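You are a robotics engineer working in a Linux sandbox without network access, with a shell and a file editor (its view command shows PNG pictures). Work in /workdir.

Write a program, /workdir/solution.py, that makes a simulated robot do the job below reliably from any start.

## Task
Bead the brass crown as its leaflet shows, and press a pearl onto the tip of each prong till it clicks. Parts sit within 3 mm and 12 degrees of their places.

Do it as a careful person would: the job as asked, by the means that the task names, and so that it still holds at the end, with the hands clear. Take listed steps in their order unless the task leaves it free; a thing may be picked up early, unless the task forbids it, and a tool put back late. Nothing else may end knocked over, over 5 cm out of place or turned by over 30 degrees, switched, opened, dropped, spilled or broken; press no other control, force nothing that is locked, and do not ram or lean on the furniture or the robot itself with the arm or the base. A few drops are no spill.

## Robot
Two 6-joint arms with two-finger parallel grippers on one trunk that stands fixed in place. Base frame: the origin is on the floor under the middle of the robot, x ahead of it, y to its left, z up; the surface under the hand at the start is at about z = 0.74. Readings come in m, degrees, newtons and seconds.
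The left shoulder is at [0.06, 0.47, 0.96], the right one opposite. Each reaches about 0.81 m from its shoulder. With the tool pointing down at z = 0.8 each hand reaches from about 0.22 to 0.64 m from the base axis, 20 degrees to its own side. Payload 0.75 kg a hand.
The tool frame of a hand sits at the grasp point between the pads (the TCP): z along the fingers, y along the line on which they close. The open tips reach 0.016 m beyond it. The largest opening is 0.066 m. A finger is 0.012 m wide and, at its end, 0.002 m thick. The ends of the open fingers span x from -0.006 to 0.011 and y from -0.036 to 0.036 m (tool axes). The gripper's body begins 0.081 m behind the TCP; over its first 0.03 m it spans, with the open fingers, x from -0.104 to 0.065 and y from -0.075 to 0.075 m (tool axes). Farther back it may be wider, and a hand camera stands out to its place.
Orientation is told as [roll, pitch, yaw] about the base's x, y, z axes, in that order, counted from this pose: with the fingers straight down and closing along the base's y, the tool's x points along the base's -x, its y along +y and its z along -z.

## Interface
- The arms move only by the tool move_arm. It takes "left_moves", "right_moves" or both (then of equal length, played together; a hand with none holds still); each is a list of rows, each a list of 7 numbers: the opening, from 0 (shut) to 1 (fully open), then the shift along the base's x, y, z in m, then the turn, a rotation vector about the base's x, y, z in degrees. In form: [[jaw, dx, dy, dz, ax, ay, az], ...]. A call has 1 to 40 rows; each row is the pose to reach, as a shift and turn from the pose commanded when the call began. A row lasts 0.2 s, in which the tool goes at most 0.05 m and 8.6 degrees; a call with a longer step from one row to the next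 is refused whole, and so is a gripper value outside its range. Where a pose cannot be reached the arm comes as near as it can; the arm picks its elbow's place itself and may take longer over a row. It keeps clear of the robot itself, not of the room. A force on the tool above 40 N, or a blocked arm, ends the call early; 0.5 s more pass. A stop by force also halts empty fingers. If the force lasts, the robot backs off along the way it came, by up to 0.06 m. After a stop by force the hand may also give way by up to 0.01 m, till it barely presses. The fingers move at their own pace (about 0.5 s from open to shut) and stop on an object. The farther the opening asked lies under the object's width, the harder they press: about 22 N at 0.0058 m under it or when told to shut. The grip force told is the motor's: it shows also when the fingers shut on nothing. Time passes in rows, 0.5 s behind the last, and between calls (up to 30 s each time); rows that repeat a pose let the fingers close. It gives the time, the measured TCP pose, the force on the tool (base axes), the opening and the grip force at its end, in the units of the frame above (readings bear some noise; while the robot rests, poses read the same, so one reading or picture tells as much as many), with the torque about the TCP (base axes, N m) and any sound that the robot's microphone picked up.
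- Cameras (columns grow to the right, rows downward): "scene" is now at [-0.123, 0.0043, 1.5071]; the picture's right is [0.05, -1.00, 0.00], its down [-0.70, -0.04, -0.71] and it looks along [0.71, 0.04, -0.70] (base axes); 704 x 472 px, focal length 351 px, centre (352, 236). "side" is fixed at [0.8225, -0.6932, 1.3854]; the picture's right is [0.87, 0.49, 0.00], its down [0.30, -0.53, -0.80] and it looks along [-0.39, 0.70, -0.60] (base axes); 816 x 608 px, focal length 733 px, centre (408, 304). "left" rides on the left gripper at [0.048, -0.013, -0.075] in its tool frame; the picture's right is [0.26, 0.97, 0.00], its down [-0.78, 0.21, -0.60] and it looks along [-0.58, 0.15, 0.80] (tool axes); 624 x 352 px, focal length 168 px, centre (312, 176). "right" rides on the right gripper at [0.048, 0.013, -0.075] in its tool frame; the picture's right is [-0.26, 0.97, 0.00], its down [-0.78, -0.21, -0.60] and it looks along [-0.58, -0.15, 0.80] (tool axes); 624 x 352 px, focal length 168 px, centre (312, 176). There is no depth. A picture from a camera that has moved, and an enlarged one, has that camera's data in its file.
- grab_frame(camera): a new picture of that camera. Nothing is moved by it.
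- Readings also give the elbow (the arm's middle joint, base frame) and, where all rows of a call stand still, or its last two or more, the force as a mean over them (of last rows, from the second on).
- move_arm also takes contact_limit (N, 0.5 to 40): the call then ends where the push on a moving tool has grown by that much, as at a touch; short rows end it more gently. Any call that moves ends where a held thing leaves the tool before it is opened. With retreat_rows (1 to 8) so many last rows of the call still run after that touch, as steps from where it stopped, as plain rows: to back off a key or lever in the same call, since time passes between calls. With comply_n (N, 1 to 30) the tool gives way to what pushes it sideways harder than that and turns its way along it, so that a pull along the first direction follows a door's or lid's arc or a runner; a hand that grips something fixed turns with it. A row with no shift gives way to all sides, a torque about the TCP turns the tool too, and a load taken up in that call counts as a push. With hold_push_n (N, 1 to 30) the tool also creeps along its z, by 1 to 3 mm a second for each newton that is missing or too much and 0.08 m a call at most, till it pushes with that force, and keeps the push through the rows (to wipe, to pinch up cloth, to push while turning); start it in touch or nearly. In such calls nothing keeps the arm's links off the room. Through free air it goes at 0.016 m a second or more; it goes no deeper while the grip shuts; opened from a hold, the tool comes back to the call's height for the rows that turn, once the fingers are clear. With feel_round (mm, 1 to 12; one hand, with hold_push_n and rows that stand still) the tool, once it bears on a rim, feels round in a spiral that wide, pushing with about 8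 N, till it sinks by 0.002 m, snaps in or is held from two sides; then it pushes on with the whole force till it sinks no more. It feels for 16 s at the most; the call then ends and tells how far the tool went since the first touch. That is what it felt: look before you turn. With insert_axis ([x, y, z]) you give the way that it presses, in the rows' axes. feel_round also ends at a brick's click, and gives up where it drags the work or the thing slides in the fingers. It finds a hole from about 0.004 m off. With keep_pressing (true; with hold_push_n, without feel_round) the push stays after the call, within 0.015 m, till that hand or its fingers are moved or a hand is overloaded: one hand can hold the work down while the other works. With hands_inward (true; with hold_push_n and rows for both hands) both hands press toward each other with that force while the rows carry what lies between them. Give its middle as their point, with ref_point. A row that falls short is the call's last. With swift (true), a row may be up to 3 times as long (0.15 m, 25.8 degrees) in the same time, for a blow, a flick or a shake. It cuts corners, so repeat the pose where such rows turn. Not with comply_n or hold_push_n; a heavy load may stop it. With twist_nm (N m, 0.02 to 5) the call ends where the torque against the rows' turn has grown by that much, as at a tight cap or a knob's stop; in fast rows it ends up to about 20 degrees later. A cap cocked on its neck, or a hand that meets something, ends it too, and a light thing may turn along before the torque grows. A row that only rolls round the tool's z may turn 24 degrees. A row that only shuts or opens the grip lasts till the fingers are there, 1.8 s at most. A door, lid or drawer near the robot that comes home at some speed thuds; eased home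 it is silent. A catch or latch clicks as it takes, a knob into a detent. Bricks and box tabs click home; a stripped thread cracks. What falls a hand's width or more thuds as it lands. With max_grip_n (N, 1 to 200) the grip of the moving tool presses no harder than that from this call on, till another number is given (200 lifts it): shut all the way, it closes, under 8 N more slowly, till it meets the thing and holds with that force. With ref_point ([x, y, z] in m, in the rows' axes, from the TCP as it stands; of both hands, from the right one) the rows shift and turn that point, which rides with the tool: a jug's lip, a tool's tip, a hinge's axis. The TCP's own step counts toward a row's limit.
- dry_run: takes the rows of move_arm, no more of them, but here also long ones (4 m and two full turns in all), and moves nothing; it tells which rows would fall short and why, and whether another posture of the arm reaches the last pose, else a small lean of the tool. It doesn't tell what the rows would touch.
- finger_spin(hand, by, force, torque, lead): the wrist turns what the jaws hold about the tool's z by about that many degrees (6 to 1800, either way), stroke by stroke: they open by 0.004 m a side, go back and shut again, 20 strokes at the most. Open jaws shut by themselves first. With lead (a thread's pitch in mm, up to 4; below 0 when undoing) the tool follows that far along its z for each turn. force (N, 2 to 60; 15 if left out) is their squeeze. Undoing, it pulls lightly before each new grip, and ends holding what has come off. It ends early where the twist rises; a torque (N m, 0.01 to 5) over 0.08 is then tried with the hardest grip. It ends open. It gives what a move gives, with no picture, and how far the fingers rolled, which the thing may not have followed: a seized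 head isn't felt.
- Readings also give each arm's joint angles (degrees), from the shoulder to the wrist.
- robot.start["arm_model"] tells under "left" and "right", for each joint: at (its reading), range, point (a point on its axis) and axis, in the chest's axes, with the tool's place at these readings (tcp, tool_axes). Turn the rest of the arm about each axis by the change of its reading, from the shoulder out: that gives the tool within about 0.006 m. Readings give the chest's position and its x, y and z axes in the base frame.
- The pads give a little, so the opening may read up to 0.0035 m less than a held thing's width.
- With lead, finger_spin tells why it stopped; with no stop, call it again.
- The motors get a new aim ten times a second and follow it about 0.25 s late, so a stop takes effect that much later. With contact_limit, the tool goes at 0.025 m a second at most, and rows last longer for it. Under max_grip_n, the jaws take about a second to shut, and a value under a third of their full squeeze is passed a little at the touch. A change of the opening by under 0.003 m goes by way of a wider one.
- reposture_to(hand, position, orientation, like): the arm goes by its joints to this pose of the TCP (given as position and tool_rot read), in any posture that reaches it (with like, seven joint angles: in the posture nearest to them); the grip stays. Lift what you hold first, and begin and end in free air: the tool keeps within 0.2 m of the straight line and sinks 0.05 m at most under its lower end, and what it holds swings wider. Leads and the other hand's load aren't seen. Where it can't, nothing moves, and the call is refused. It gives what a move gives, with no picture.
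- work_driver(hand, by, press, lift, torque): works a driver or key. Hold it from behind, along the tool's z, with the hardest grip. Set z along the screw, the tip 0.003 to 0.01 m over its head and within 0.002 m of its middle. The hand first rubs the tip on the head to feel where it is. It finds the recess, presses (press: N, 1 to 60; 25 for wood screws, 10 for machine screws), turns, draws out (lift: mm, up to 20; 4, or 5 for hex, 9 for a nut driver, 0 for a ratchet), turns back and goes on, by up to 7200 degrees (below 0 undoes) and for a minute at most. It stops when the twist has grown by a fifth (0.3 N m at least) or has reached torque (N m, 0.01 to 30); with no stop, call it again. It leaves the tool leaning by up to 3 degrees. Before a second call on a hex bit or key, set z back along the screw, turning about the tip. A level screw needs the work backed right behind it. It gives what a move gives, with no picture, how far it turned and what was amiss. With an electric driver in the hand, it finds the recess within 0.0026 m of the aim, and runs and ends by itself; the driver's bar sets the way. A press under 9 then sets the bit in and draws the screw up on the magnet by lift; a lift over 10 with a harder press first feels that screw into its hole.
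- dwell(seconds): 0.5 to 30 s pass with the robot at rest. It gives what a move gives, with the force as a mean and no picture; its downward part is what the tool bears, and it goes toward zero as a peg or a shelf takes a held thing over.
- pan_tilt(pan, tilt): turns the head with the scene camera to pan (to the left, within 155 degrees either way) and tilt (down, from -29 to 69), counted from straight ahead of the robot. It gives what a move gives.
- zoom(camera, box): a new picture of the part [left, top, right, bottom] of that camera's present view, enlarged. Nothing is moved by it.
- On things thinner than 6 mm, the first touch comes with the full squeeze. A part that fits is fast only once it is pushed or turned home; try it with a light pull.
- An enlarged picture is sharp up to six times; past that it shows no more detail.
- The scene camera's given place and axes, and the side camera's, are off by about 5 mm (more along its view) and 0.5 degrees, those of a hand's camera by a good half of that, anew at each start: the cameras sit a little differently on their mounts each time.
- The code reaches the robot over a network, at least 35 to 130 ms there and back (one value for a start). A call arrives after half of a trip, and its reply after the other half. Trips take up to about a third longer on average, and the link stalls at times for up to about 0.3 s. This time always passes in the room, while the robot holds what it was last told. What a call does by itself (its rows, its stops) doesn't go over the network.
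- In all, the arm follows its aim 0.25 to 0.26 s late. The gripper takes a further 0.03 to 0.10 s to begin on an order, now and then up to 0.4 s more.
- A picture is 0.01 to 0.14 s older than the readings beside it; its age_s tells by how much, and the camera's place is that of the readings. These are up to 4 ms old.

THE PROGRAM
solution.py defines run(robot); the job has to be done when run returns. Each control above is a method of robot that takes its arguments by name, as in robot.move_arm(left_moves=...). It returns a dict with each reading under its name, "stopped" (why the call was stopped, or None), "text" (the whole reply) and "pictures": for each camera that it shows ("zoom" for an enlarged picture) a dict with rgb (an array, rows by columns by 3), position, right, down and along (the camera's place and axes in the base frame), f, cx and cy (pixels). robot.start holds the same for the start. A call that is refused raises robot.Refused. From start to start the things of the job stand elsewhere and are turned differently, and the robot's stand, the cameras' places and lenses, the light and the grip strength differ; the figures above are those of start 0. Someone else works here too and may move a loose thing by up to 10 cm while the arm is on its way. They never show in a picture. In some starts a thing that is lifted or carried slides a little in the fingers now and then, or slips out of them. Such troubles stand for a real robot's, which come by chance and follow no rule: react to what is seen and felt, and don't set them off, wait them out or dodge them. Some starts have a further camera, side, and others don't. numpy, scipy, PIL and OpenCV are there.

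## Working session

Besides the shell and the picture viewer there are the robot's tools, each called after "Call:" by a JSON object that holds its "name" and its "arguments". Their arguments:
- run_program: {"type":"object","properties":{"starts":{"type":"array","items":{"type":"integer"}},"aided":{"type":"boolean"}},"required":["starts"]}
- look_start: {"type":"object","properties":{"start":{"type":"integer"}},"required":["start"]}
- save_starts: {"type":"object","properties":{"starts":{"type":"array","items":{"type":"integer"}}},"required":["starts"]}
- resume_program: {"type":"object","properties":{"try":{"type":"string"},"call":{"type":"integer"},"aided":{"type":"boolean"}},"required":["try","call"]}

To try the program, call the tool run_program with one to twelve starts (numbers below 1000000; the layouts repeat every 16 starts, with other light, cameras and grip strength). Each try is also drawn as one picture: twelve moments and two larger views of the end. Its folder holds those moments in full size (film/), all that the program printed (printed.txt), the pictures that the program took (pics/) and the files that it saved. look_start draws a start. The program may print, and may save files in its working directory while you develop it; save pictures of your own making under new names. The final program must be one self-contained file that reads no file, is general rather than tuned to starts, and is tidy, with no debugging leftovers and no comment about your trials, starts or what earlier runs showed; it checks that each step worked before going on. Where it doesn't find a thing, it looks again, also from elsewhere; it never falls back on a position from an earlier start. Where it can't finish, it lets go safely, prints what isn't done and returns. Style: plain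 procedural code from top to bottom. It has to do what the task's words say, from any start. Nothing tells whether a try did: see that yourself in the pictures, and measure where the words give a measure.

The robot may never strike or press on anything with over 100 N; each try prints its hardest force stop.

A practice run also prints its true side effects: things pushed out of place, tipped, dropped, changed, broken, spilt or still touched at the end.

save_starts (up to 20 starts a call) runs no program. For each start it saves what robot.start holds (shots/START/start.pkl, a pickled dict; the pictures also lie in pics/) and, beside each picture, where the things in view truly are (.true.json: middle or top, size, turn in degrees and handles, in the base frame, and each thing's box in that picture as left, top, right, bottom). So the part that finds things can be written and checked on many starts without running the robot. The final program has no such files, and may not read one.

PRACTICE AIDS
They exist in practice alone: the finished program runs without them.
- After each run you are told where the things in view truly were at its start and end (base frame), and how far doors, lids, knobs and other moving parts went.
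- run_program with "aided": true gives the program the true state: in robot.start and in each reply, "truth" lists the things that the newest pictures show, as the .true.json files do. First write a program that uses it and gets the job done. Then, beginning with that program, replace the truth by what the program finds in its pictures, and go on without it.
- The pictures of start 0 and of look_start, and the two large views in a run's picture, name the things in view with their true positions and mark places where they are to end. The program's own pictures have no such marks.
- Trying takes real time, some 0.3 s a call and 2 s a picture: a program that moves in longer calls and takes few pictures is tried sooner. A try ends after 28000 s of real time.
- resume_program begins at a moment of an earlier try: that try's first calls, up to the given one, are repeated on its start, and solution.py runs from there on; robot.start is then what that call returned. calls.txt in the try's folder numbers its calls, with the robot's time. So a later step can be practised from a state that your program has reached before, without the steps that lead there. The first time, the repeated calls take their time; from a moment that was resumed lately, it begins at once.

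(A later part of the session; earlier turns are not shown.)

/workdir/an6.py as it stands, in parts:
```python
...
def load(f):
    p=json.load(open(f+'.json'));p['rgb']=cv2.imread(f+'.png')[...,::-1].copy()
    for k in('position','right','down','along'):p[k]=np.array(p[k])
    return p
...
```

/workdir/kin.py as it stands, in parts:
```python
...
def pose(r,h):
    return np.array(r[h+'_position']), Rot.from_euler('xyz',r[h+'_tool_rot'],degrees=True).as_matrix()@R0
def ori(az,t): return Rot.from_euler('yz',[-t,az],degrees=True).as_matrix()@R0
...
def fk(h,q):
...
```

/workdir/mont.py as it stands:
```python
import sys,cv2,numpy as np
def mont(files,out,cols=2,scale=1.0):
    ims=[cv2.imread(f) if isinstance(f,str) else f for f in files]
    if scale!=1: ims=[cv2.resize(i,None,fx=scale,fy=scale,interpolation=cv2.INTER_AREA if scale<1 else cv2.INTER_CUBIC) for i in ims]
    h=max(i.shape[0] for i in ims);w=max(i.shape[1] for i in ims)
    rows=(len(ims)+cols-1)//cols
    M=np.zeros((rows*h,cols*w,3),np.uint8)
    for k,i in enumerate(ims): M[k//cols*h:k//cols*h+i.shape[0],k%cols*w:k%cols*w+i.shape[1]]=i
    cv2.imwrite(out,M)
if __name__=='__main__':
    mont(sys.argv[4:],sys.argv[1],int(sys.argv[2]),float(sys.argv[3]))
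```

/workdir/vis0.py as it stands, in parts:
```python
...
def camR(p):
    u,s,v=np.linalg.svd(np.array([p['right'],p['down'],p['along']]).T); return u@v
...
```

View /workdir/pics/m.png

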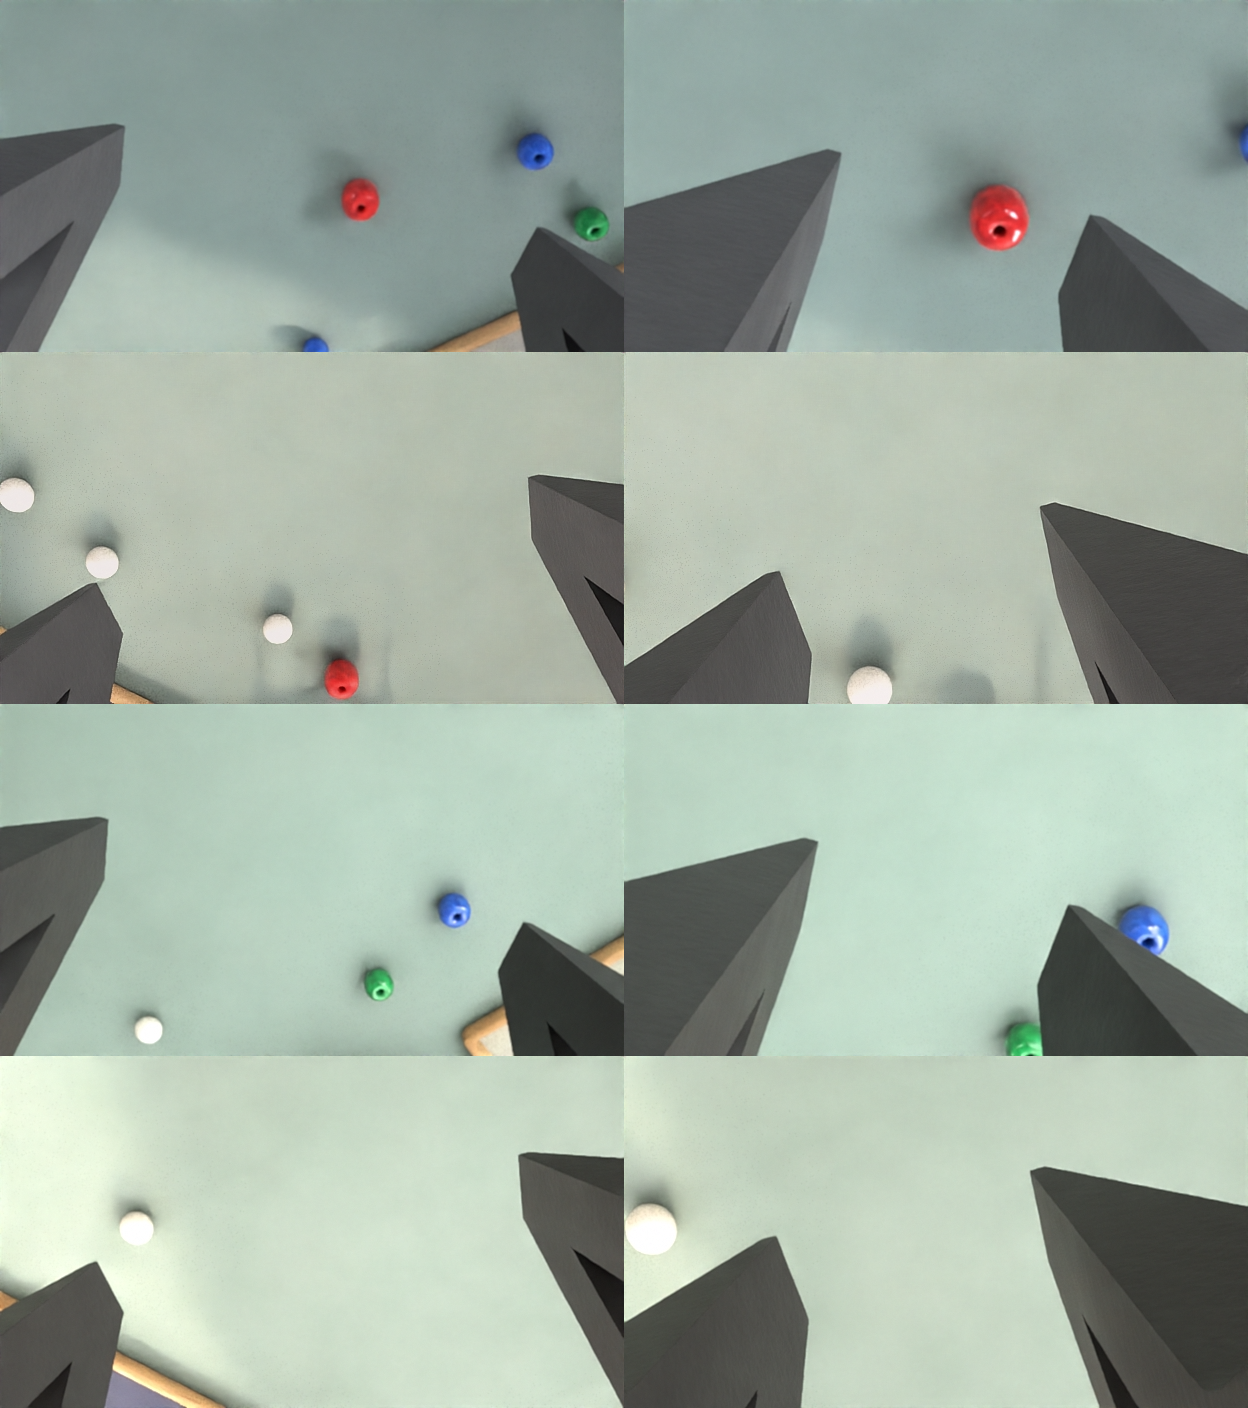

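```bash
cd /workdir; cat > an8.py <<'E'
import pickle,cv2,numpy as np
from kin import *
from vis0 import camR
from scipy.optimize import least_squares
from scipy.spatial import ConvexHull
from skimage import measure
E
python3 -c "import skimage" ; cat > an8.py <<'E'
import pickle,cv2,numpy as np
from kin import *
from vis0 import camR,sample
from scipy.optimize import least_squares
np.set_printoptions(suppress=True,precision=3,linewidth=200)
D=[];cams=[]
for st in (0,2,3,5):
    L=pickle.load(open(f'runs/006_start{st}/log.pkl','rb'))
    for e in L:
        if 'pic' in e and e['tag']=='fingers':
            h=e['cam'];p=e['pic'];P,R=pose(e['state'],h)
            if (st,h) not in cams: cams.append((st,h))
            M=R.T@camR(p);eye=R.T@(np.array(p['position'])-P)
            v=cv2.GaussianBlur(p['rgb'].max(2).astype(np.float32),(0,0),.7)
            V=cv2.resize(v,None,fx=4,fy=4,interpolation=cv2.INTER_CUBIC)
            cs,_=cv2.findContours((V<118).astype(np.uint8),cv2.RETR_EXTERNAL,cv2.CHAIN_APPROX_NONE)
            cs=sorted(cs,key=cv2.contourArea)[-2:];cs=sorted(cs,key=lambda c:c[:,0,0].mean())
            pts=[]
            for c in cs:
                u=(c[::8,0]+.5)/4;u=u[(u[:,0]>3)&(u[:,0]<621)&(u[:,1]<349)]
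                top=u[u[:,1].argmin()];u=u[np.linalg.norm(u-top,axis=1)<p['f']*.17];pts.append(u)
            D.append((cams.index((st,h)),p,M,eye,e['state'][h+'_finger_gap'],pts));print(st,h,eye,M.ravel())
def verts(G,gap,s):
    a,t0,b,h0,c,h1,c1,dg=G
    return np.array([[x,s*y,.016-d] for d in(0,.04) for x in(h0+c*d,-h1-c1*d) for y in(gap/2+dg+a*d,gap/2+dg+t0+b*d)])
def res(x):
    out=[]
    for k,p,M,eye,gap,pts in D:
        y=x[8+6*k:14+6*k]
        for s,u in zip((-1,1),pts):
            C=(verts(x[:8],gap,s)-eye-y[:3])@M@Rot.from_rotvec(y[3:]).as_matrix()
            U=C[:,:2]/C[:,2:]*p['f']+[p['cx'],p['cy']]
            H=U[cv2.convexHull(U.astype(np.float32),returnPoints=False)[:,0]];d=np.roll(H,-1,0)-H;n=d[:,::-1]*[1,-1];n/=np.linalg.norm(n,axis=1)[:,None]
            out.append(((u[:,None]-H)*n).sum(2).max(1))
    y=x[8:].reshape(-1,6)
    return np.concatenate(out+[y[:,:3].ravel()/.003,y[:,3:].ravel()/.005])
x=np.r_[0,.0015,.25,.005,.35,.005,.35,0,np.zeros(6*len(cams))]
for fs in(10,2,.5):
    s=least_squares(res,x,loss='soft_l1' if fs>1 else 'cauchy',f_scale=fs,x_scale='jac');x=s.x;print(np.median(np.abs(s.fun)),x[:8]*[1,1e3,1,1e3,1,1e3,1,1e3])
print(x[8:].reshape(-1,6)*[1e3,1e3,1e3,57.3,57.3,57.3])
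E
python3 an8.py
```

```text
0 left [ 0.048 -0.012 -0.074] [ 0.251 -0.777 -0.577  0.968  0.202  0.149  0.001 -0.596  0.803]
0 left [ 0.048 -0.012 -0.074] [ 0.255 -0.776 -0.578  0.967  0.205  0.151  0.001 -0.597  0.802]
0 right [ 0.049  0.014 -0.075] [-0.258 -0.776 -0.576  0.966 -0.206 -0.155  0.001 -0.596  0.803]
0 right [ 0.049  0.014 -0.075] [-0.258 -0.776 -0.576  0.966 -0.207 -0.154  0.001 -0.597  0.803]
2 left [ 0.048 -0.013 -0.075] [ 0.256 -0.777 -0.576  0.967  0.204  0.154 -0.002 -0.596  0.803]
2 left [ 0.049 -0.013 -0.074] [ 0.256 -0.776 -0.577  0.967  0.205  0.153 -0.001 -0.597  0.802]
2 right [ 0.048  0.012 -0.075] [-0.256 -0.778 -0.574  0.967 -0.206 -0.152 -0.    -0.594  0.804]
2 right [ 0.049  0.012 -0.075] [-0.256 -0.775 -0.578  0.967 -0.206 -0.153 -0.001 -0.597  0.802]
3 left [ 0.047 -0.012 -0.075] [ 0.254 -0.779 -0.574  0.967  0.205  0.15   0.001 -0.593  0.805]
3 left [ 0.048 -0.012 -0.074] [ 0.256 -0.776 -0.576  0.967  0.206  0.152  0.    -0.596  0.803]
3 right [ 0.048  0.015 -0.075] [-0.256 -0.776 -0.576  0.967 -0.207 -0.151 -0.002 -0.595  0.803]
3 right [ 0.048  0.014 -0.075] [-0.256 -0.776 -0.577  0.967 -0.206 -0.152 -0.001 -0.597  0.802]
5 left [ 0.047 -0.012 -0.074] [ 0.255 -0.778 -0.573  0.967  0.205  0.152 -0.001 -0.593  0.805]
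5 left [ 0.048 -0.012 -0.074] [ 0.256 -0.776 -0.577  0.967  0.204  0.153 -0.001 -0.597  0.802]
5 right [ 0.048  0.014 -0.075] [-0.256 -0.777 -0.575  0.967 -0.205 -0.154  0.001 -0.595  0.804]
5 right [ 0.049  0.013 -0.075] [-0.257 -0.775 -0.577  0.966 -0.206 -0.154  0.    -0.597  0.802]
1.3844271257762983 [ 0.242  1.471  0.618  9.048  0.113  0.75   0.998 -0.032]
0.9247502078037817 [ 0.166  1.728  0.608  8.984  0.12   0.89   0.647 -0.069]
0.4100501782248216 [ 0.111  1.573  0.52  10.153  0.143 -0.301  0.435 -0.138]
[[ 2.739 -5.618 -1.964  0.939  1.055  0.214]
 [ 0.298  1.405  2.998  1.084 -1.631 -0.334]
 [-4.02  -3.434 -3.865  1.129  2.312  0.356]
 [-6.958  1.931  1.424  1.393 -0.446 -0.487]
 [ 2.245 -3.091 -1.785  1.021  1.143  0.239]
 [-1.653  1.816 -0.904  1.334 -2.295 -0.232]
 [ 3.515 -4.855 -1.892  0.609  3.98  -0.295]
 [-0.762 -1.322 -0.587  1.61  -0.105 -0.472]]Traceback (most recent call last):
  File "<string>", line 1, in <module>
    import skimage
ModuleNotFoundError: No module named 'skimage'
```

```bash
cd /workdir; python3 - <<'E'
import pickle,cv2,numpy as np
from mont import mont
ims=[]
L=pickle.load(open(f'runs/006_start0/log.pkl','rb'))
for e in L:
    if 'pic' in e and e['tag']=='fingers' and e['cam']=='left':
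        im=e['pic']['rgb'][...,::-1].astype(np.float32)
        im=np.clip((im-30)*2.6,0,255).astype(np.uint8)
        ims.append(im[100:])
mont(ims,'pics/m.png',1,2.2)
print([k for k in L[0]['r']] if 'r' in L[0] else L[0].keys())
print([ (k,v) for k,v in e['pic'].items() if k!='rgb'] if 'pic' in e else '')
E
grep -n "def pic" -A4 exp.py | head; ls runs/007_start0/pics | head -30
```

```text
['stopped', 'text', 'time', 'left_position', 'left_tool_rot', 'left_force', 'left_torque', 'left_finger_gap', 'left_grip_force', 'left_joint angles', 'left_elbow', 'right_position', 'right_tool_rot', 'right_force', 'right_torque', 'right_finger_gap', 'right_grip_force', 'right_joint angles', 'right_elbow', "left joints allow a turn about the tool's z of", 'chest position', 'chest axes', 'head pan, tilt']

19:    def pic(s,cam,box=None,tag=''):
20-        r=s.robot.zoom(camera=cam,box=[float(b) for b in box]) if box is not None else s.robot.grab_frame(camera=cam)
21-        p=list(r['pictures'].values())[0]
22-        LOG.append(dict(tag=tag,cam=cam,pic=p,truth=r.get('truth'),state={k:v for k,v in s.last.items() if k!='pictures'}))
23-        return p
000_left.json
000_left.png
000_right.json
000_right.png
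000_scene.json
000_scene.png
000_side.json
000_side.png
084_zoom.json
084_zoom.png
086_zoom.json
086_zoom.png
```

View /workdir/pics/m.png

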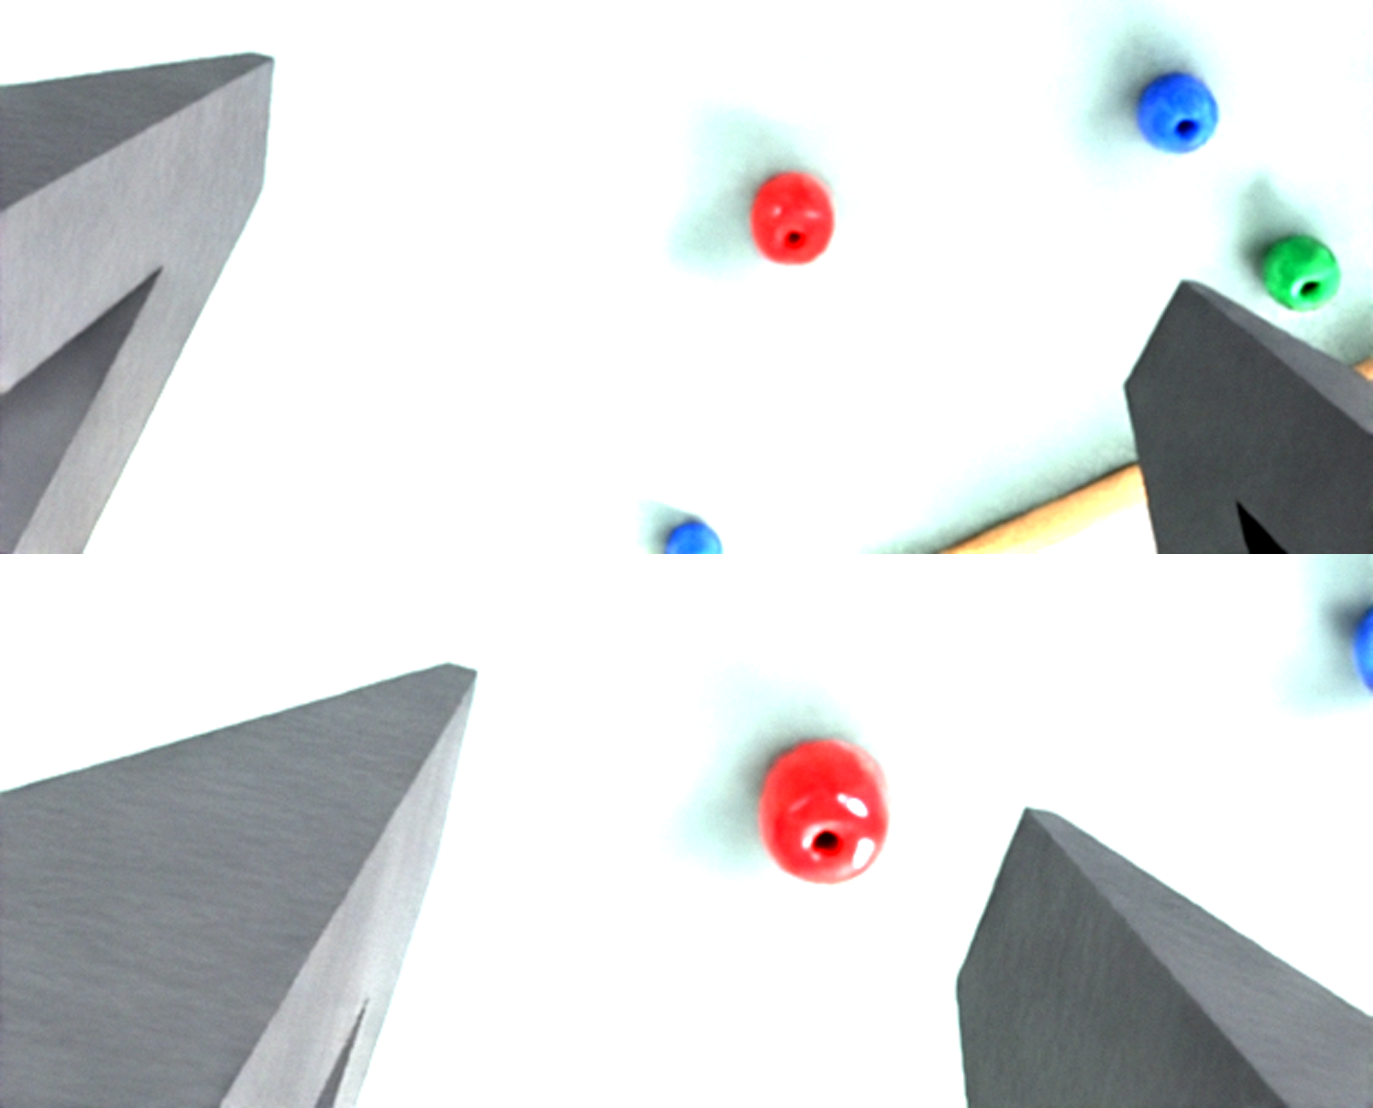

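```bash
cd /workdir; python3 - <<'E'
s=open('an8.py').read()
s=s.replace("(V<118)","(V<112)")
s=s[:s.index('def verts')]+'''
def verts(G,gap,s):
    G=G*1e-3
    A=np.array([G[0],G[1],G[2]]);B=np.array([G[3],G[4],G[5]]);C=np.array([G[6],G[7],G[8]])
    V=np.array([A,B,C,A+[G[9],G[10],-.04],C+[G[11],G[12],-.04]])
    return (V+[0,gap/2,0])*[1,s,1]
NG=13
def res(x,show=False):
    out=[];ims=[]
    for k,p,M,eye,gap,pts in D:
        y=x[NG+6*k:NG+6+6*k];sg=1 if cams[k][1]=='left' else -1
        eye=np.array([.048,-.013*sg,-.075]);M=np.array([[.256*sg,-.776,-.577],[.967,.205*sg,.153*sg],[0,-.597,.802]]);u_,_,v_=np.linalg.svd(M);M=u_@v_
        im=p['rgb'][...,::-1].copy()
        for s,u in zip((-1,1),pts):
            C=(verts(x[:NG],gap,s)-eye-y[:3])@M@Rot.from_rotvec(y[3:]).as_matrix()
            U=C[:,:2]/C[:,2:]*p['f']+[p['cx'],p['cy']]
            H=U[[3,0,1,2,4]];d=np.diff(H,axis=0);n=d[:,::-1]*[1,-1]*-s;n/=np.linalg.norm(n,axis=1)[:,None]
            out.append(((u[:,None]-H[:-1])*n).sum(2).max(1))
            cv2.polylines(im,[(H*16).astype(np.int32)-8],False,(0,0,255),1,cv2.LINE_AA,4)
        ims.append(im)
    if show: return ims,out
    y=x[NG:].reshape(-1,6)
    return np.concatenate(out+[y[:,:3].ravel()/.002,y[:,3:].ravel()/.002,[(x[2]-x[5])*3,(x[0]-x[3])*3,(x[8]-16)*.3,(x[5]-16)*.3]])
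x=np.r_[8,1.5,16,8,0,16,-3,0,16,12,16,-14,3,np.zeros(6*len(cams))]
for fs in(10,2,.5):
    s=least_squares(res,x,loss='soft_l1',f_scale=fs,x_scale='jac');x=s.x;print(np.median(np.abs(s.fun)),x[:NG])
print(x[NG:].reshape(-1,6)*[1e3,1e3,1e3,57.3,57.3,57.3])
ims,out=res(x,True);print([round(float(np.median(np.abs(o))),2) for o in out])
from mont import mont
mont(ims[:4],'pics/m.png',2)
'''
open('an8.py','w').write(s)
E
python3 an8.py | tail -12
```

```text
0.9258760449158405 [  7.276   1.426  16.41    7.632  -0.167  15.614  -2.362   0.047  16.159   9.226  15.296 -31.451   7.689]
0.5123401579656637 [  7.149   1.443  16.245   7.385  -0.098  15.756  -2.54   -0.073  15.772   8.574  16.54  -21.24    5.873]
0.35883618928217825 [  6.944   1.434  16.391   7.151  -0.09   15.908  -2.677  -0.133  15.761   8.349  16.972 -18.676   5.32 ]
[[ 1.847 -2.041  0.583 -0.111 -0.257  0.228]
 [ 0.664 -0.291  3.179  0.289 -0.004  0.125]
 [-2.653  0.516 -2.212 -0.24   0.001 -0.227]
 [-6.297  1.026  2.454 -0.005  0.013 -0.092]
 [ 1.364  0.658 -0.617 -0.022 -0.497 -0.158]
 [-1.603 -0.089 -0.604  0.195 -0.124  0.27 ]
 [ 3.239  3.396 -0.925  0.189 -0.02  -0.164]
 [-0.467 -1.228  0.395  0.037  0.353  0.186]]
[1.99, 0.6, 2.49, 0.72, 0.58, 0.25, 0.34, 0.25, 0.37, 0.56, 0.23, 0.47, 0.23, 0.21, 0.25, 0.32, 0.36, 0.71, 0.82, 0.37, 0.69, 0.23, 0.35, 0.21, 0.12, 0.48, 0.26, 0.23, 0.18, 0.23, 0.19, 0.44]
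```

```bash
cd /workdir; python3 - <<'E'
import pickle
s=pickle.load(open('shots/0/start.pkl','rb'))
print(s.keys())
m=s['arm_model']['left']
print(m if not isinstance(m,dict) else {k:(v if k!='joints' else [(j['range']) for j in v]) for k,v in m.items()})
print({k:v for k,v in s['pictures']['left'].items() if k!='rgb'})
E
cat runs/006_start0/pics/$(ls runs/006_start0/pics | grep zoom.json | head -1); cat body.py
```

```text
dict_keys(['stopped', 'text', 'time', 'left_position', 'left_tool_rot', 'left_force', 'left_torque', 'left_finger_gap', 'left_grip_force', 'left_joint angles', 'left_elbow', 'right_position', 'right_tool_rot', 'right_force', 'right_torque', 'right_finger_gap', 'right_grip_force', 'right_joint angles', 'right_elbow', 'chest position', 'chest axes', 'head pan, tilt', 'pictures', 'arm_model'])
{'at': [52.87, 21.44, 0.0, 77.05, -0.02, 82.33, 52.6], 'range': [[-175.0, 175.0], [-104.0, 70.0], [0.0, 0.0], [2.0, 178.0], [-175.0, 175.0], [-105.0, 126.0], [-175.0, 175.0]], 'point': [[0.06, 0.47, -0.048], [0.06, 0.47, 0.0], [0.06, 0.47, 0.0], [0.1596, 0.3384, 0.2575], [0.279, 0.1807, 0.2279], [0.3387, 0.1018, 0.2132], [0.3378, 0.103, 0.1085]], 'axis': [[0.0, 0.0, -1.0], [0.7973, 0.6036, 0.0], [0.0, 0.0, 0.0], [0.7973, 0.6036, 0.0], [-0.5969, 0.7886, 0.1476], [0.7974, 0.6035, 0.0004], [0.0083, -0.0117, 0.9999]], 'slides': [False, False, False, False, False, False, False], 'tcp': [0.3371, 0.1041, 0.0135], 'tool_axes': [[-1.0, 0.0041, 0.0076], [0.0042, 0.9999, 0.0117], [-0.0075, 0.0117, -0.9999]]}
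{'position': array([0.2901, 0.0918, 1.0479]), 'right': array([-0.2507,  0.968 ,  0.0119]), 'down': array([0.7811, 0.195 , 0.5932]), 'along': array([ 0.572 ,  0.1581, -0.8049]), 'f': 167.8, 'cx': 312.0, 'cy': 176.0, 'age_s': 0.035}
{"position": [0.2598, 0.2293, 1.0277], "right": [0.5569, 0.8305, -0.0027], "down": [0.6709, -0.4479, 0.5909], "along": [0.4895, -0.3309, -0.8068], "f": 654.3, "cx": 312.0, "cy": 296.9, "age_s": 0.029}def run(robot):
    x=X(robot); t0=time.time(); rng=np.random.default_rng(1)
    for h,sg in (('left',1),('right',-1)):
        p=[0.38,0.42*sg,1.0]; repo(x,h,iks(h,p,rad(h,p,30)))
    for h,sg in (('left',1),('right',-1)):
        for a,b,z,t,da in ((.36,.3,.83,35,0),(.45,.35,.83,35,0),(.45,.35,.83,35,20),(.58,.3,.83,35,0),(.4,.15,.83,35,-25),(.36,.0,.83,35,0),(.5,.0,.92,38,0),(.55,.03,.92,42,0)):
            p=np.array([a,b*sg,z]); R=Rz(np.radians(da))@rad(h,p,t); jm(x,h,iks(h,p+[0,0,.03],R))
            q0=iks(h,p,R); jm(x,h,q0)
            B=np.array([0.6,1.5,1.2,1.2,1.2,1.2]); sgn=rng.choice([-1,1],6)
            for k in range(6):
                sgn=-sgn
                jm(x,h,q0+sgn*B*rng.uniform(.8,1.2,6),prof=(.5,.85,1),tag='band'); LOG[-1]['sgn']=sgn
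        if h=='left':
            robot.pan_tilt(pan=0,tilt=45)
            d=np.array([.707,0,-.707]); p=np.array([-0.123,0,1.507])+0.62*d+[0,-.04,0]
            z=np.array([0,-1.,0])
            for nm,y in (('side',d),('flat',np.array([-.707,0,-.707]))):
                R=np.array([np.cross(y,z),y,z]).T
                if R[2,0]>0: R=R*[-1,-1,1]
                jm(x,h,iks(h,p,R),jaw=0.4)
                P=x.pic('scene',[232,176,412,296],tag='shape')
        p=[0.38,0.42*sg,1.0]; jm(x,h,iks(h,p,rad(h,p,30)))
    x.save(); print(time.time()-t0, t0)
```

```bash
cd /workdir; cat > src/p0_head.py <<'E'
"""Thread the crown's beads onto its prongs and press a pearl onto each tip.

Lengths are in metres and joint angles in degrees. A hand's "toe" is the point midway between
the lowest corners of its two fingertips.
"""
import itertools

import cv2
import numpy as np
from scipy.optimize import least_squares
from scipy.spatial.transform import Rotation

UP = np.array([0.0, 0.0, 1.0])
TABLE = 0.74

# The arms and grippers
SIDES = {"left": 1, "right": -1}
TOOL_DOWN = np.diag([-1.0, 1.0, -1.0])
WRIST_TO_TOOL = np.array([[0.0, 0.0, 1.0], [0.0, 1.0, 0.0], [-1.0, 0.0, 0.0]])
JOINT_AXES = (2, 1, 1, 0, 1, 0)
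LINKS = np.array([[0, 0, 0], [0.05955, 0, 0.3], [0.3, 0, 0], [0, 0, 0], [0, 0, 0], [0.19974, 0, 0]])
JOINT_LOW = np.array([-170, -100, 6, -170, -100, -170])
JOINT_HIGH = np.array([170, 67, 174, 170, 120, 170])
STOP_SCATTER = np.array([0.08, 0.08, 0.15, 0.2, 0.13])
LEAST_STEP = np.array([0.2, 0.2, 0.4, 0.25, 0.15])
FULL_GAP = 0.066
TOE = np.array([0.0071, 0.0, 0.0159])
FINGER = np.array([[-0.2, 1.5, 0.4], [0, 0, 0], [-9.8, 0, 0], [8.2, 18.4, -39.6], [-28.5, 5.3, -40],
                   [12, 5.3, -40]]) / 1000

E
cat > src/p1_arm.py <<'E'
# ---------------------------------------------------------------- geometry

def unit(v):
    return v / np.linalg.norm(v, axis=-1, keepdims=True)


def turn(axis, angle):
    """Rotation by an angle in radians about coordinate axis 0, 1 or 2."""
    i, j = (axis + 1) % 3, (axis + 2) % 3
    matrix = np.eye(3)
    matrix[i, i] = matrix[j, j] = np.cos(angle)
    matrix[j, i] = np.sin(angle)
    matrix[i, j] = -matrix[j, i]
    return matrix


def spin(vector):
    return Rotation.from_rotvec(vector).as_matrix()


def spin_between(start, end):
    return Rotation.from_matrix(end @ start.T).as_rotvec()


def leaning(heading, tilt):
    """Axes of a hand that points down, leaning by tilt toward a compass heading."""
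    return turn(2, np.radians(heading)) @ turn(1, -np.radians(tilt)) @ TOOL_DOWN


def shoulder(arm):
    return np.array([0.06, 0.47 * arm["side"], 0.96])


def bearing(arm, point):
    offset = point - shoulder(arm)
    return np.degrees(np.arctan2(offset[1], offset[0]))


def chain(arm, joints):
    """TCP position, tool axes and Jacobian (per degree) in a posture."""
    signs = np.where(np.array(JOINT_AXES) == 1, 1, -arm["side"])
    angles = np.radians(signs * joints - [0, 0, 90, 0, 0, 0])
    point, axes, pivots, hinges = shoulder(arm), np.eye(3), [], []
    for axis, sign, angle, link in zip(JOINT_AXES, signs, angles, LINKS):
        pivots.append(point)
        hinges.append(sign * axes[:, axis])
        axes = axes @ turn(axis, angle)
        point = point + axes @ link
    jacobian = np.hstack([np.cross(hinges, point - np.array(pivots)), hinges]).T
    return point, axes @ WRIST_TO_TOOL, np.radians(jacobian)


def hand_pose(arm, joints):
    """Where the toe is, and the hand's axes, after calibration."""
    point, axes, _ = chain(arm, joints)
    return point + axes @ arm["toe"], axes @ arm["twist"]


def posture(arm, toe, axes):
    """Joint angles that give the hand this pose, or None where it is out of reach."""
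    tool = axes @ arm["twist"].T
    wrist = toe - tool @ (arm["toe"] + LINKS[5, 0] * UP) - shoulder(arm)
    out, span = np.hypot(*wrist[:2]), np.linalg.norm(wrist)
    upper, fore = np.linalg.norm(LINKS[1]), LINKS[2, 0]
    if not 0.15 < span < upper + fore - 0.008:
        return None
    rise = np.arctan2(wrist[2], out) + np.arccos((upper**2 + span**2 - fore**2) / (2 * upper * span))
    lift = np.arctan2(LINKS[1, 2], LINKS[1, 0]) - rise
    droop = -np.arctan2(wrist[2] - upper * np.sin(rise), out - upper * np.cos(rise))
    swing = np.arctan2(wrist[1], wrist[0])
    rest = (turn(2, swing) @ turn(1, droop)).T @ tool @ WRIST_TO_TOOL.T
    roll = (np.arctan2(rest[1, 0], -rest[2, 0]) + np.pi / 2) % np.pi - np.pi / 2
    rest = turn(0, -roll) @ rest
    pitch = np.arctan2(-rest[2, 0], rest[0, 0])
    twirl = np.arctan2(-rest[1, 2], rest[1, 1])
    side = arm["side"]
    joints = np.degrees([-side * swing, lift, droop - lift + np.pi / 2, -side * roll, pitch, -side * twirl])
    return joints if np.all((joints > JOINT_LOW) & (joints < JOINT_HIGH)) else None


def posture_near(arm, joints, toe, axes):
    """The posture next to the given one that brings the toe to a point, about in these axes."""
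    weights = np.array([1000, 1000, 1000, 60, 60, 60])
    start = joints
    for _ in range(8):
        now, now_axes = hand_pose(arm, joints)
        error = np.r_[toe - now, spin_between(now_axes, axes)] * weights
        rows = np.vstack([chain(arm, joints)[2] * weights[:, None], 0.06 * np.eye(6)])
        joints = joints + np.linalg.lstsq(rows, np.r_[error, 0.06 * (start - joints)], rcond=None)[0]
    return joints


def shifted(arm, joints, shift):
    toe, axes = hand_pose(arm, joints)
    return posture_near(arm, joints, toe + shift, axes)


# ---------------------------------------------------------------- moving the soft arms

def read_pose(reply, name):
    axes = Rotation.from_euler("xyz", reply[name + "_tool_rot"], degrees=True).as_matrix()
    return np.array(reply[name + "_position"]), axes @ TOOL_DOWN


def take_readings(cell, reply):
    """Store a reply's readings; the coarse joint angles are sharpened by the finer pose."""
    weights = np.r_[[12000] * 3, [1150] * 3]
    for name, arm in cell["arms"].items():
        if name + "_position" not in reply:
            continue
        joints = np.delete(reply[name + "_joint angles"], 2)
        point, axes = read_pose(reply, name)
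        now, now_axes, jacobian = chain(arm, joints)
        error = np.r_[point - now, spin_between(now_axes, axes)] * weights
        rows = np.vstack([jacobian * weights[:, None], 33 * np.eye(6)])
        arm["now"] = joints + np.linalg.lstsq(rows, np.r_[error, np.zeros(6)], rcond=None)[0]
        arm["gap"] = reply[name + "_finger_gap"]
    cell["reply"] = reply


def lead(arm, joints, way):
    """How far a command must lie off a posture to bear the weight and beat friction one way."""
    point, _, jacobian = chain(arm, joints)
    far = (np.hypot(*(point - shoulder(arm))[:2]) - 0.35) / 0.33
    sag = -np.degrees(jacobian[2]) * [0, 0, 1.17, 1.5, 1.5, 0] + [0, 0.5 + 0.85 * far, 0, 0, 0, 0]
    band = np.array([0.17, 0.5 + 0.5 * far, 0.4, 0.3, 0.2, 0.25])
    return band * way - sag


def anchor(cell, arm, joints):
    """Go to a posture by the joints, so that the arm's command is known exactly again."""
    aim = joints + lead(arm, joints, 0)
    point, axes, _ = chain(arm, aim)
    angles = Rotation.from_matrix(axes @ TOOL_DOWN).as_euler("xyz", degrees=True)
    take_readings(cell, cell["robot"].reposture_to(
        hand=arm["name"], position=point.tolist(), orientation=angles.tolist(),
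        like=np.insert(aim, 2, 0).tolist()))
    arm["aim"] = aim


def play(cell, arm, aims, jaw=None):
    """Send joint commands as rows. Tells whether all of them were played."""
    arm["jaw"] = arm["jaw"] if jaw is None else jaw
    for first in range(0, len(aims), 40):
        start, start_axes, _ = chain(arm, arm["aim"])
        rows = []
        for aim in aims[first:first + 40]:
            point, axes, _ = chain(arm, aim)
            rows.append(np.r_[arm["jaw"], point - start, np.degrees(spin_between(start_axes, axes))].tolist())
        before = arm["now"], arm["aim"]  #dbg
        reply = cell["robot"].move_arm(**{arm["name"] + "_moves": rows})
        take_readings(cell, reply)
        arm["aim"] = aim
        note("play", hand=arm["name"], before=before, aims=aims[first:first + 40], now=arm["now"])  #dbg
        if reply["stopped"] or "out of reach" in reply["text"]:
            print("stopped:", reply["stopped"], reply["text"][:300])  #dbg
            anchor(cell, arm, arm["now"])
            return False
    if abs(arm["now"][3] - arm["aim"][3]) > 2.5:
        print("wrist drift", arm["now"], arm["aim"])  #dbg
        anchor(cell, arm, arm["now"])
    return True


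def stretch(arm, start, end, pace):
    """Postures along a smooth joint move, about one pace of the hand apart."""
    (a, a_axes), (b, b_axes) = hand_pose(arm, start), hand_pose(arm, end)
    length = max(np.linalg.norm(b - a) / pace, np.linalg.norm(spin_between(a_axes, b_axes)) / 0.08,
                 np.abs(end - start).max() / 9, abs(end[0] - start[0]) / 2.4)
    steps = np.linspace(0, 1, int(1.15 * length) + 3)
    steps = np.sin(np.pi / 2 * steps)**2
    path = start + np.outer(steps, end - start)
    # The forearm and the hand don't turn against each other while the wrist is straight.
    bent = np.minimum(np.abs(path[1:, 4]), np.abs(path[:-1, 4])).clip(0.01, 8)**2
    bent = np.r_[0, np.cumsum(bent * np.diff(steps))]
    late = (bent / bent[-1] - steps) * (end[3] - start[3])
    return path + np.outer(late, [0, 0, 0, 1, 0, -1])


def move(cell, arm, goals, jaw=None, pace=0.025):
    """Lead the measured joints through these postures."""
    aims, start = [], arm["now"]
    for goal in goals:
        way = np.sign(goal - start) * (np.abs(goal - start) > 0.02)
        aims += [joints + lead(arm, joints, way) for joints in stretch(arm, start, goal, pace)]
        start = goal
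    return play(cell, arm, aims, jaw)


def set_jaw(cell, arm, jaw, rows=3):
    """Open or shut the fingers while every joint rests in the middle of its friction."""
    return play(cell, arm, [arm["now"] + lead(arm, arm["now"], 0)] * rows, jaw)


def nudge(arm, error, measure):
    """The joint step that best removes an error of the toe, given how joints stick and scatter."""
    jacobian = chain(arm, arm["now"])[2][:, :5]
    effect = np.vstack([measure @ jacobian[:3], 14 * jacobian[3:]])
    wanted = np.r_[measure @ error, np.zeros(3)]
    best, best_cost = np.zeros(5), wanted @ wanted
    for used in itertools.product((False, True), repeat=5):
        used = np.array(used)
        if not used.any():
            continue
        step = np.zeros(5)
        step[used] = np.linalg.lstsq(effect[:, used], wanted, rcond=None)[0]
        real = np.sign(step) * np.maximum(np.abs(step), LEAST_STEP)
        cost = np.sum((effect @ real - wanted)**2) + np.sum((effect * STOP_SCATTER * used)**2)
        if cost < best_cost:
            best, best_cost = step, cost
    if not best.any():
        best = np.linalg.lstsq(effect, wanted, rcond=None)[0]
    return np.r_[best, 0]


def settle(cell, arm, toe, directions, slack, tries=8):
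    """Nudge the toe to a point till it is within the slack along each of three directions."""
    measure = directions / np.array(slack)[:, None]
    for attempt in range(tries + 1):
        error = toe - hand_pose(arm, arm["now"])[0]
        note("settle", hand=arm["name"], attempt=attempt, error=directions @ error, slack=slack)  #dbg
        if np.abs(measure @ error).max() <= 1:
            return True
        if attempt == tries or not move(cell, arm, [arm["now"] + nudge(arm, error, measure)]):
            return False


def hand_directions(arm):
    """Rows: level and ahead of the hand, level and along its closing line, and up."""
    across = unit(hand_pose(arm, arm["now"])[1][:, 1] * [1, 1, 0])
    return np.array([np.cross(across, UP), across, UP])


E
cat > src/dev.py <<'E'
import pickle as _pk, time as _tm, traceback as _tb
_LOG = []
def note(tag, **kw): _LOG.append(dict(tag=tag, **kw))
class _W:
    def __init__(s, r): s._r = r; s.start = r.start; s.Refused = r.Refused; s.n = 0; s.truth = r.start.get('truth')
    def __getattr__(s, k):
        f = getattr(s._r, k)
        def g(**kw):
            t = _tm.time(); r = f(**kw); s.n += 1
            if r.get('truth') is not None: s.truth = r['truth']
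            d = {a: b for a, b in r.items() if a != 'pictures'}
            d['pictures'] = {a: {x: y for x, y in b.items() if x != 'rgb'} for a, b in (r.get('pictures') or {}).items()}
            _LOG.append(dict(tag='call', n=s.n, name=k, kw=kw, r=d, wall=_tm.time() - t))
            return r
        return g
_run = run
def run(robot):
    np.set_printoptions(suppress=True, precision=4, linewidth=200)
    t = _tm.time()
    try: _run(_W(robot))
    except Exception: print(_tb.format_exc())
    finally: _pk.dump(_LOG, open('log.pkl', 'wb')); print('wall %.0f cpu %.0f' % (_tm.time() - t, _tm.process_time()))
E
cat > build.py <<'E'
import sys,glob
# usage: build.py dev|final [extra body]
mode=sys.argv[1]
s=''.join(open(f).read() for f in sorted(glob.glob('/workdir/src/p*.py')))
if mode=='final':
    s=''.join(l for l in s.splitlines(True) if '#dbg' not in l)
    s=s.rstrip('\n')+'\n'
else:
    for f in sys.argv[2:]: s+='\n'+open(f).read()
    if mode=='dev': s+='\n'+open('/workdir/src/dev.py').read()
    else: s+='\ndef note(*a,**k): pass\n'
open('/workdir/'+('lib.py' if mode=='lib' else 'solution.py'),'w').write(s)
E
python3 build.py lib; python3 - <<'E'
from lib import *
import kin,time
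rng=np.random.default_rng(0)
for side,h in((1,'left'),(-1,'right')):
    arm=dict(side=side,toe=TOE,twist=spin([.02,.01,-.03]))
    q=np.array([30,20,80,25,-20,15.]);a=chain(arm,q);b=kin.fk(h,q);print([np.abs(x-y).max() for x,y in zip(a,b)])
    print(posture(arm,*hand_pose(arm,q)))
    t=time.time();q2=shifted(arm,q,np.array([0,0,.03]));print(time.time()-t,hand_pose(arm,q2)[0]-hand_pose(arm,q)[0],np.degrees(spin_between(hand_pose(arm,q2)[1],hand_pose(arm,q)[1])))
E
```

```text
[np.float64(2.220446049250313e-16), np.float64(1.1102230246251565e-16), np.float64(3.4515365344877088e-18)]
[ 30.  20.  80.  25. -20.  15.]
0.006460905075073242 [-4.83154504e-06  2.44385506e-05  2.99770643e-02] [0.05655366 0.15760853 0.20171248]
[np.float64(2.220446049250313e-16), np.float64(1.1102230246251565e-16), np.float64(3.4515365344877088e-18)]
[ 30.  20.  80.  25. -20.  15.]
0.00512385368347168 [-4.83154504e-06 -2.44385506e-05  2.99770643e-02] [-0.05655366  0.15760853 -0.20171248]
```

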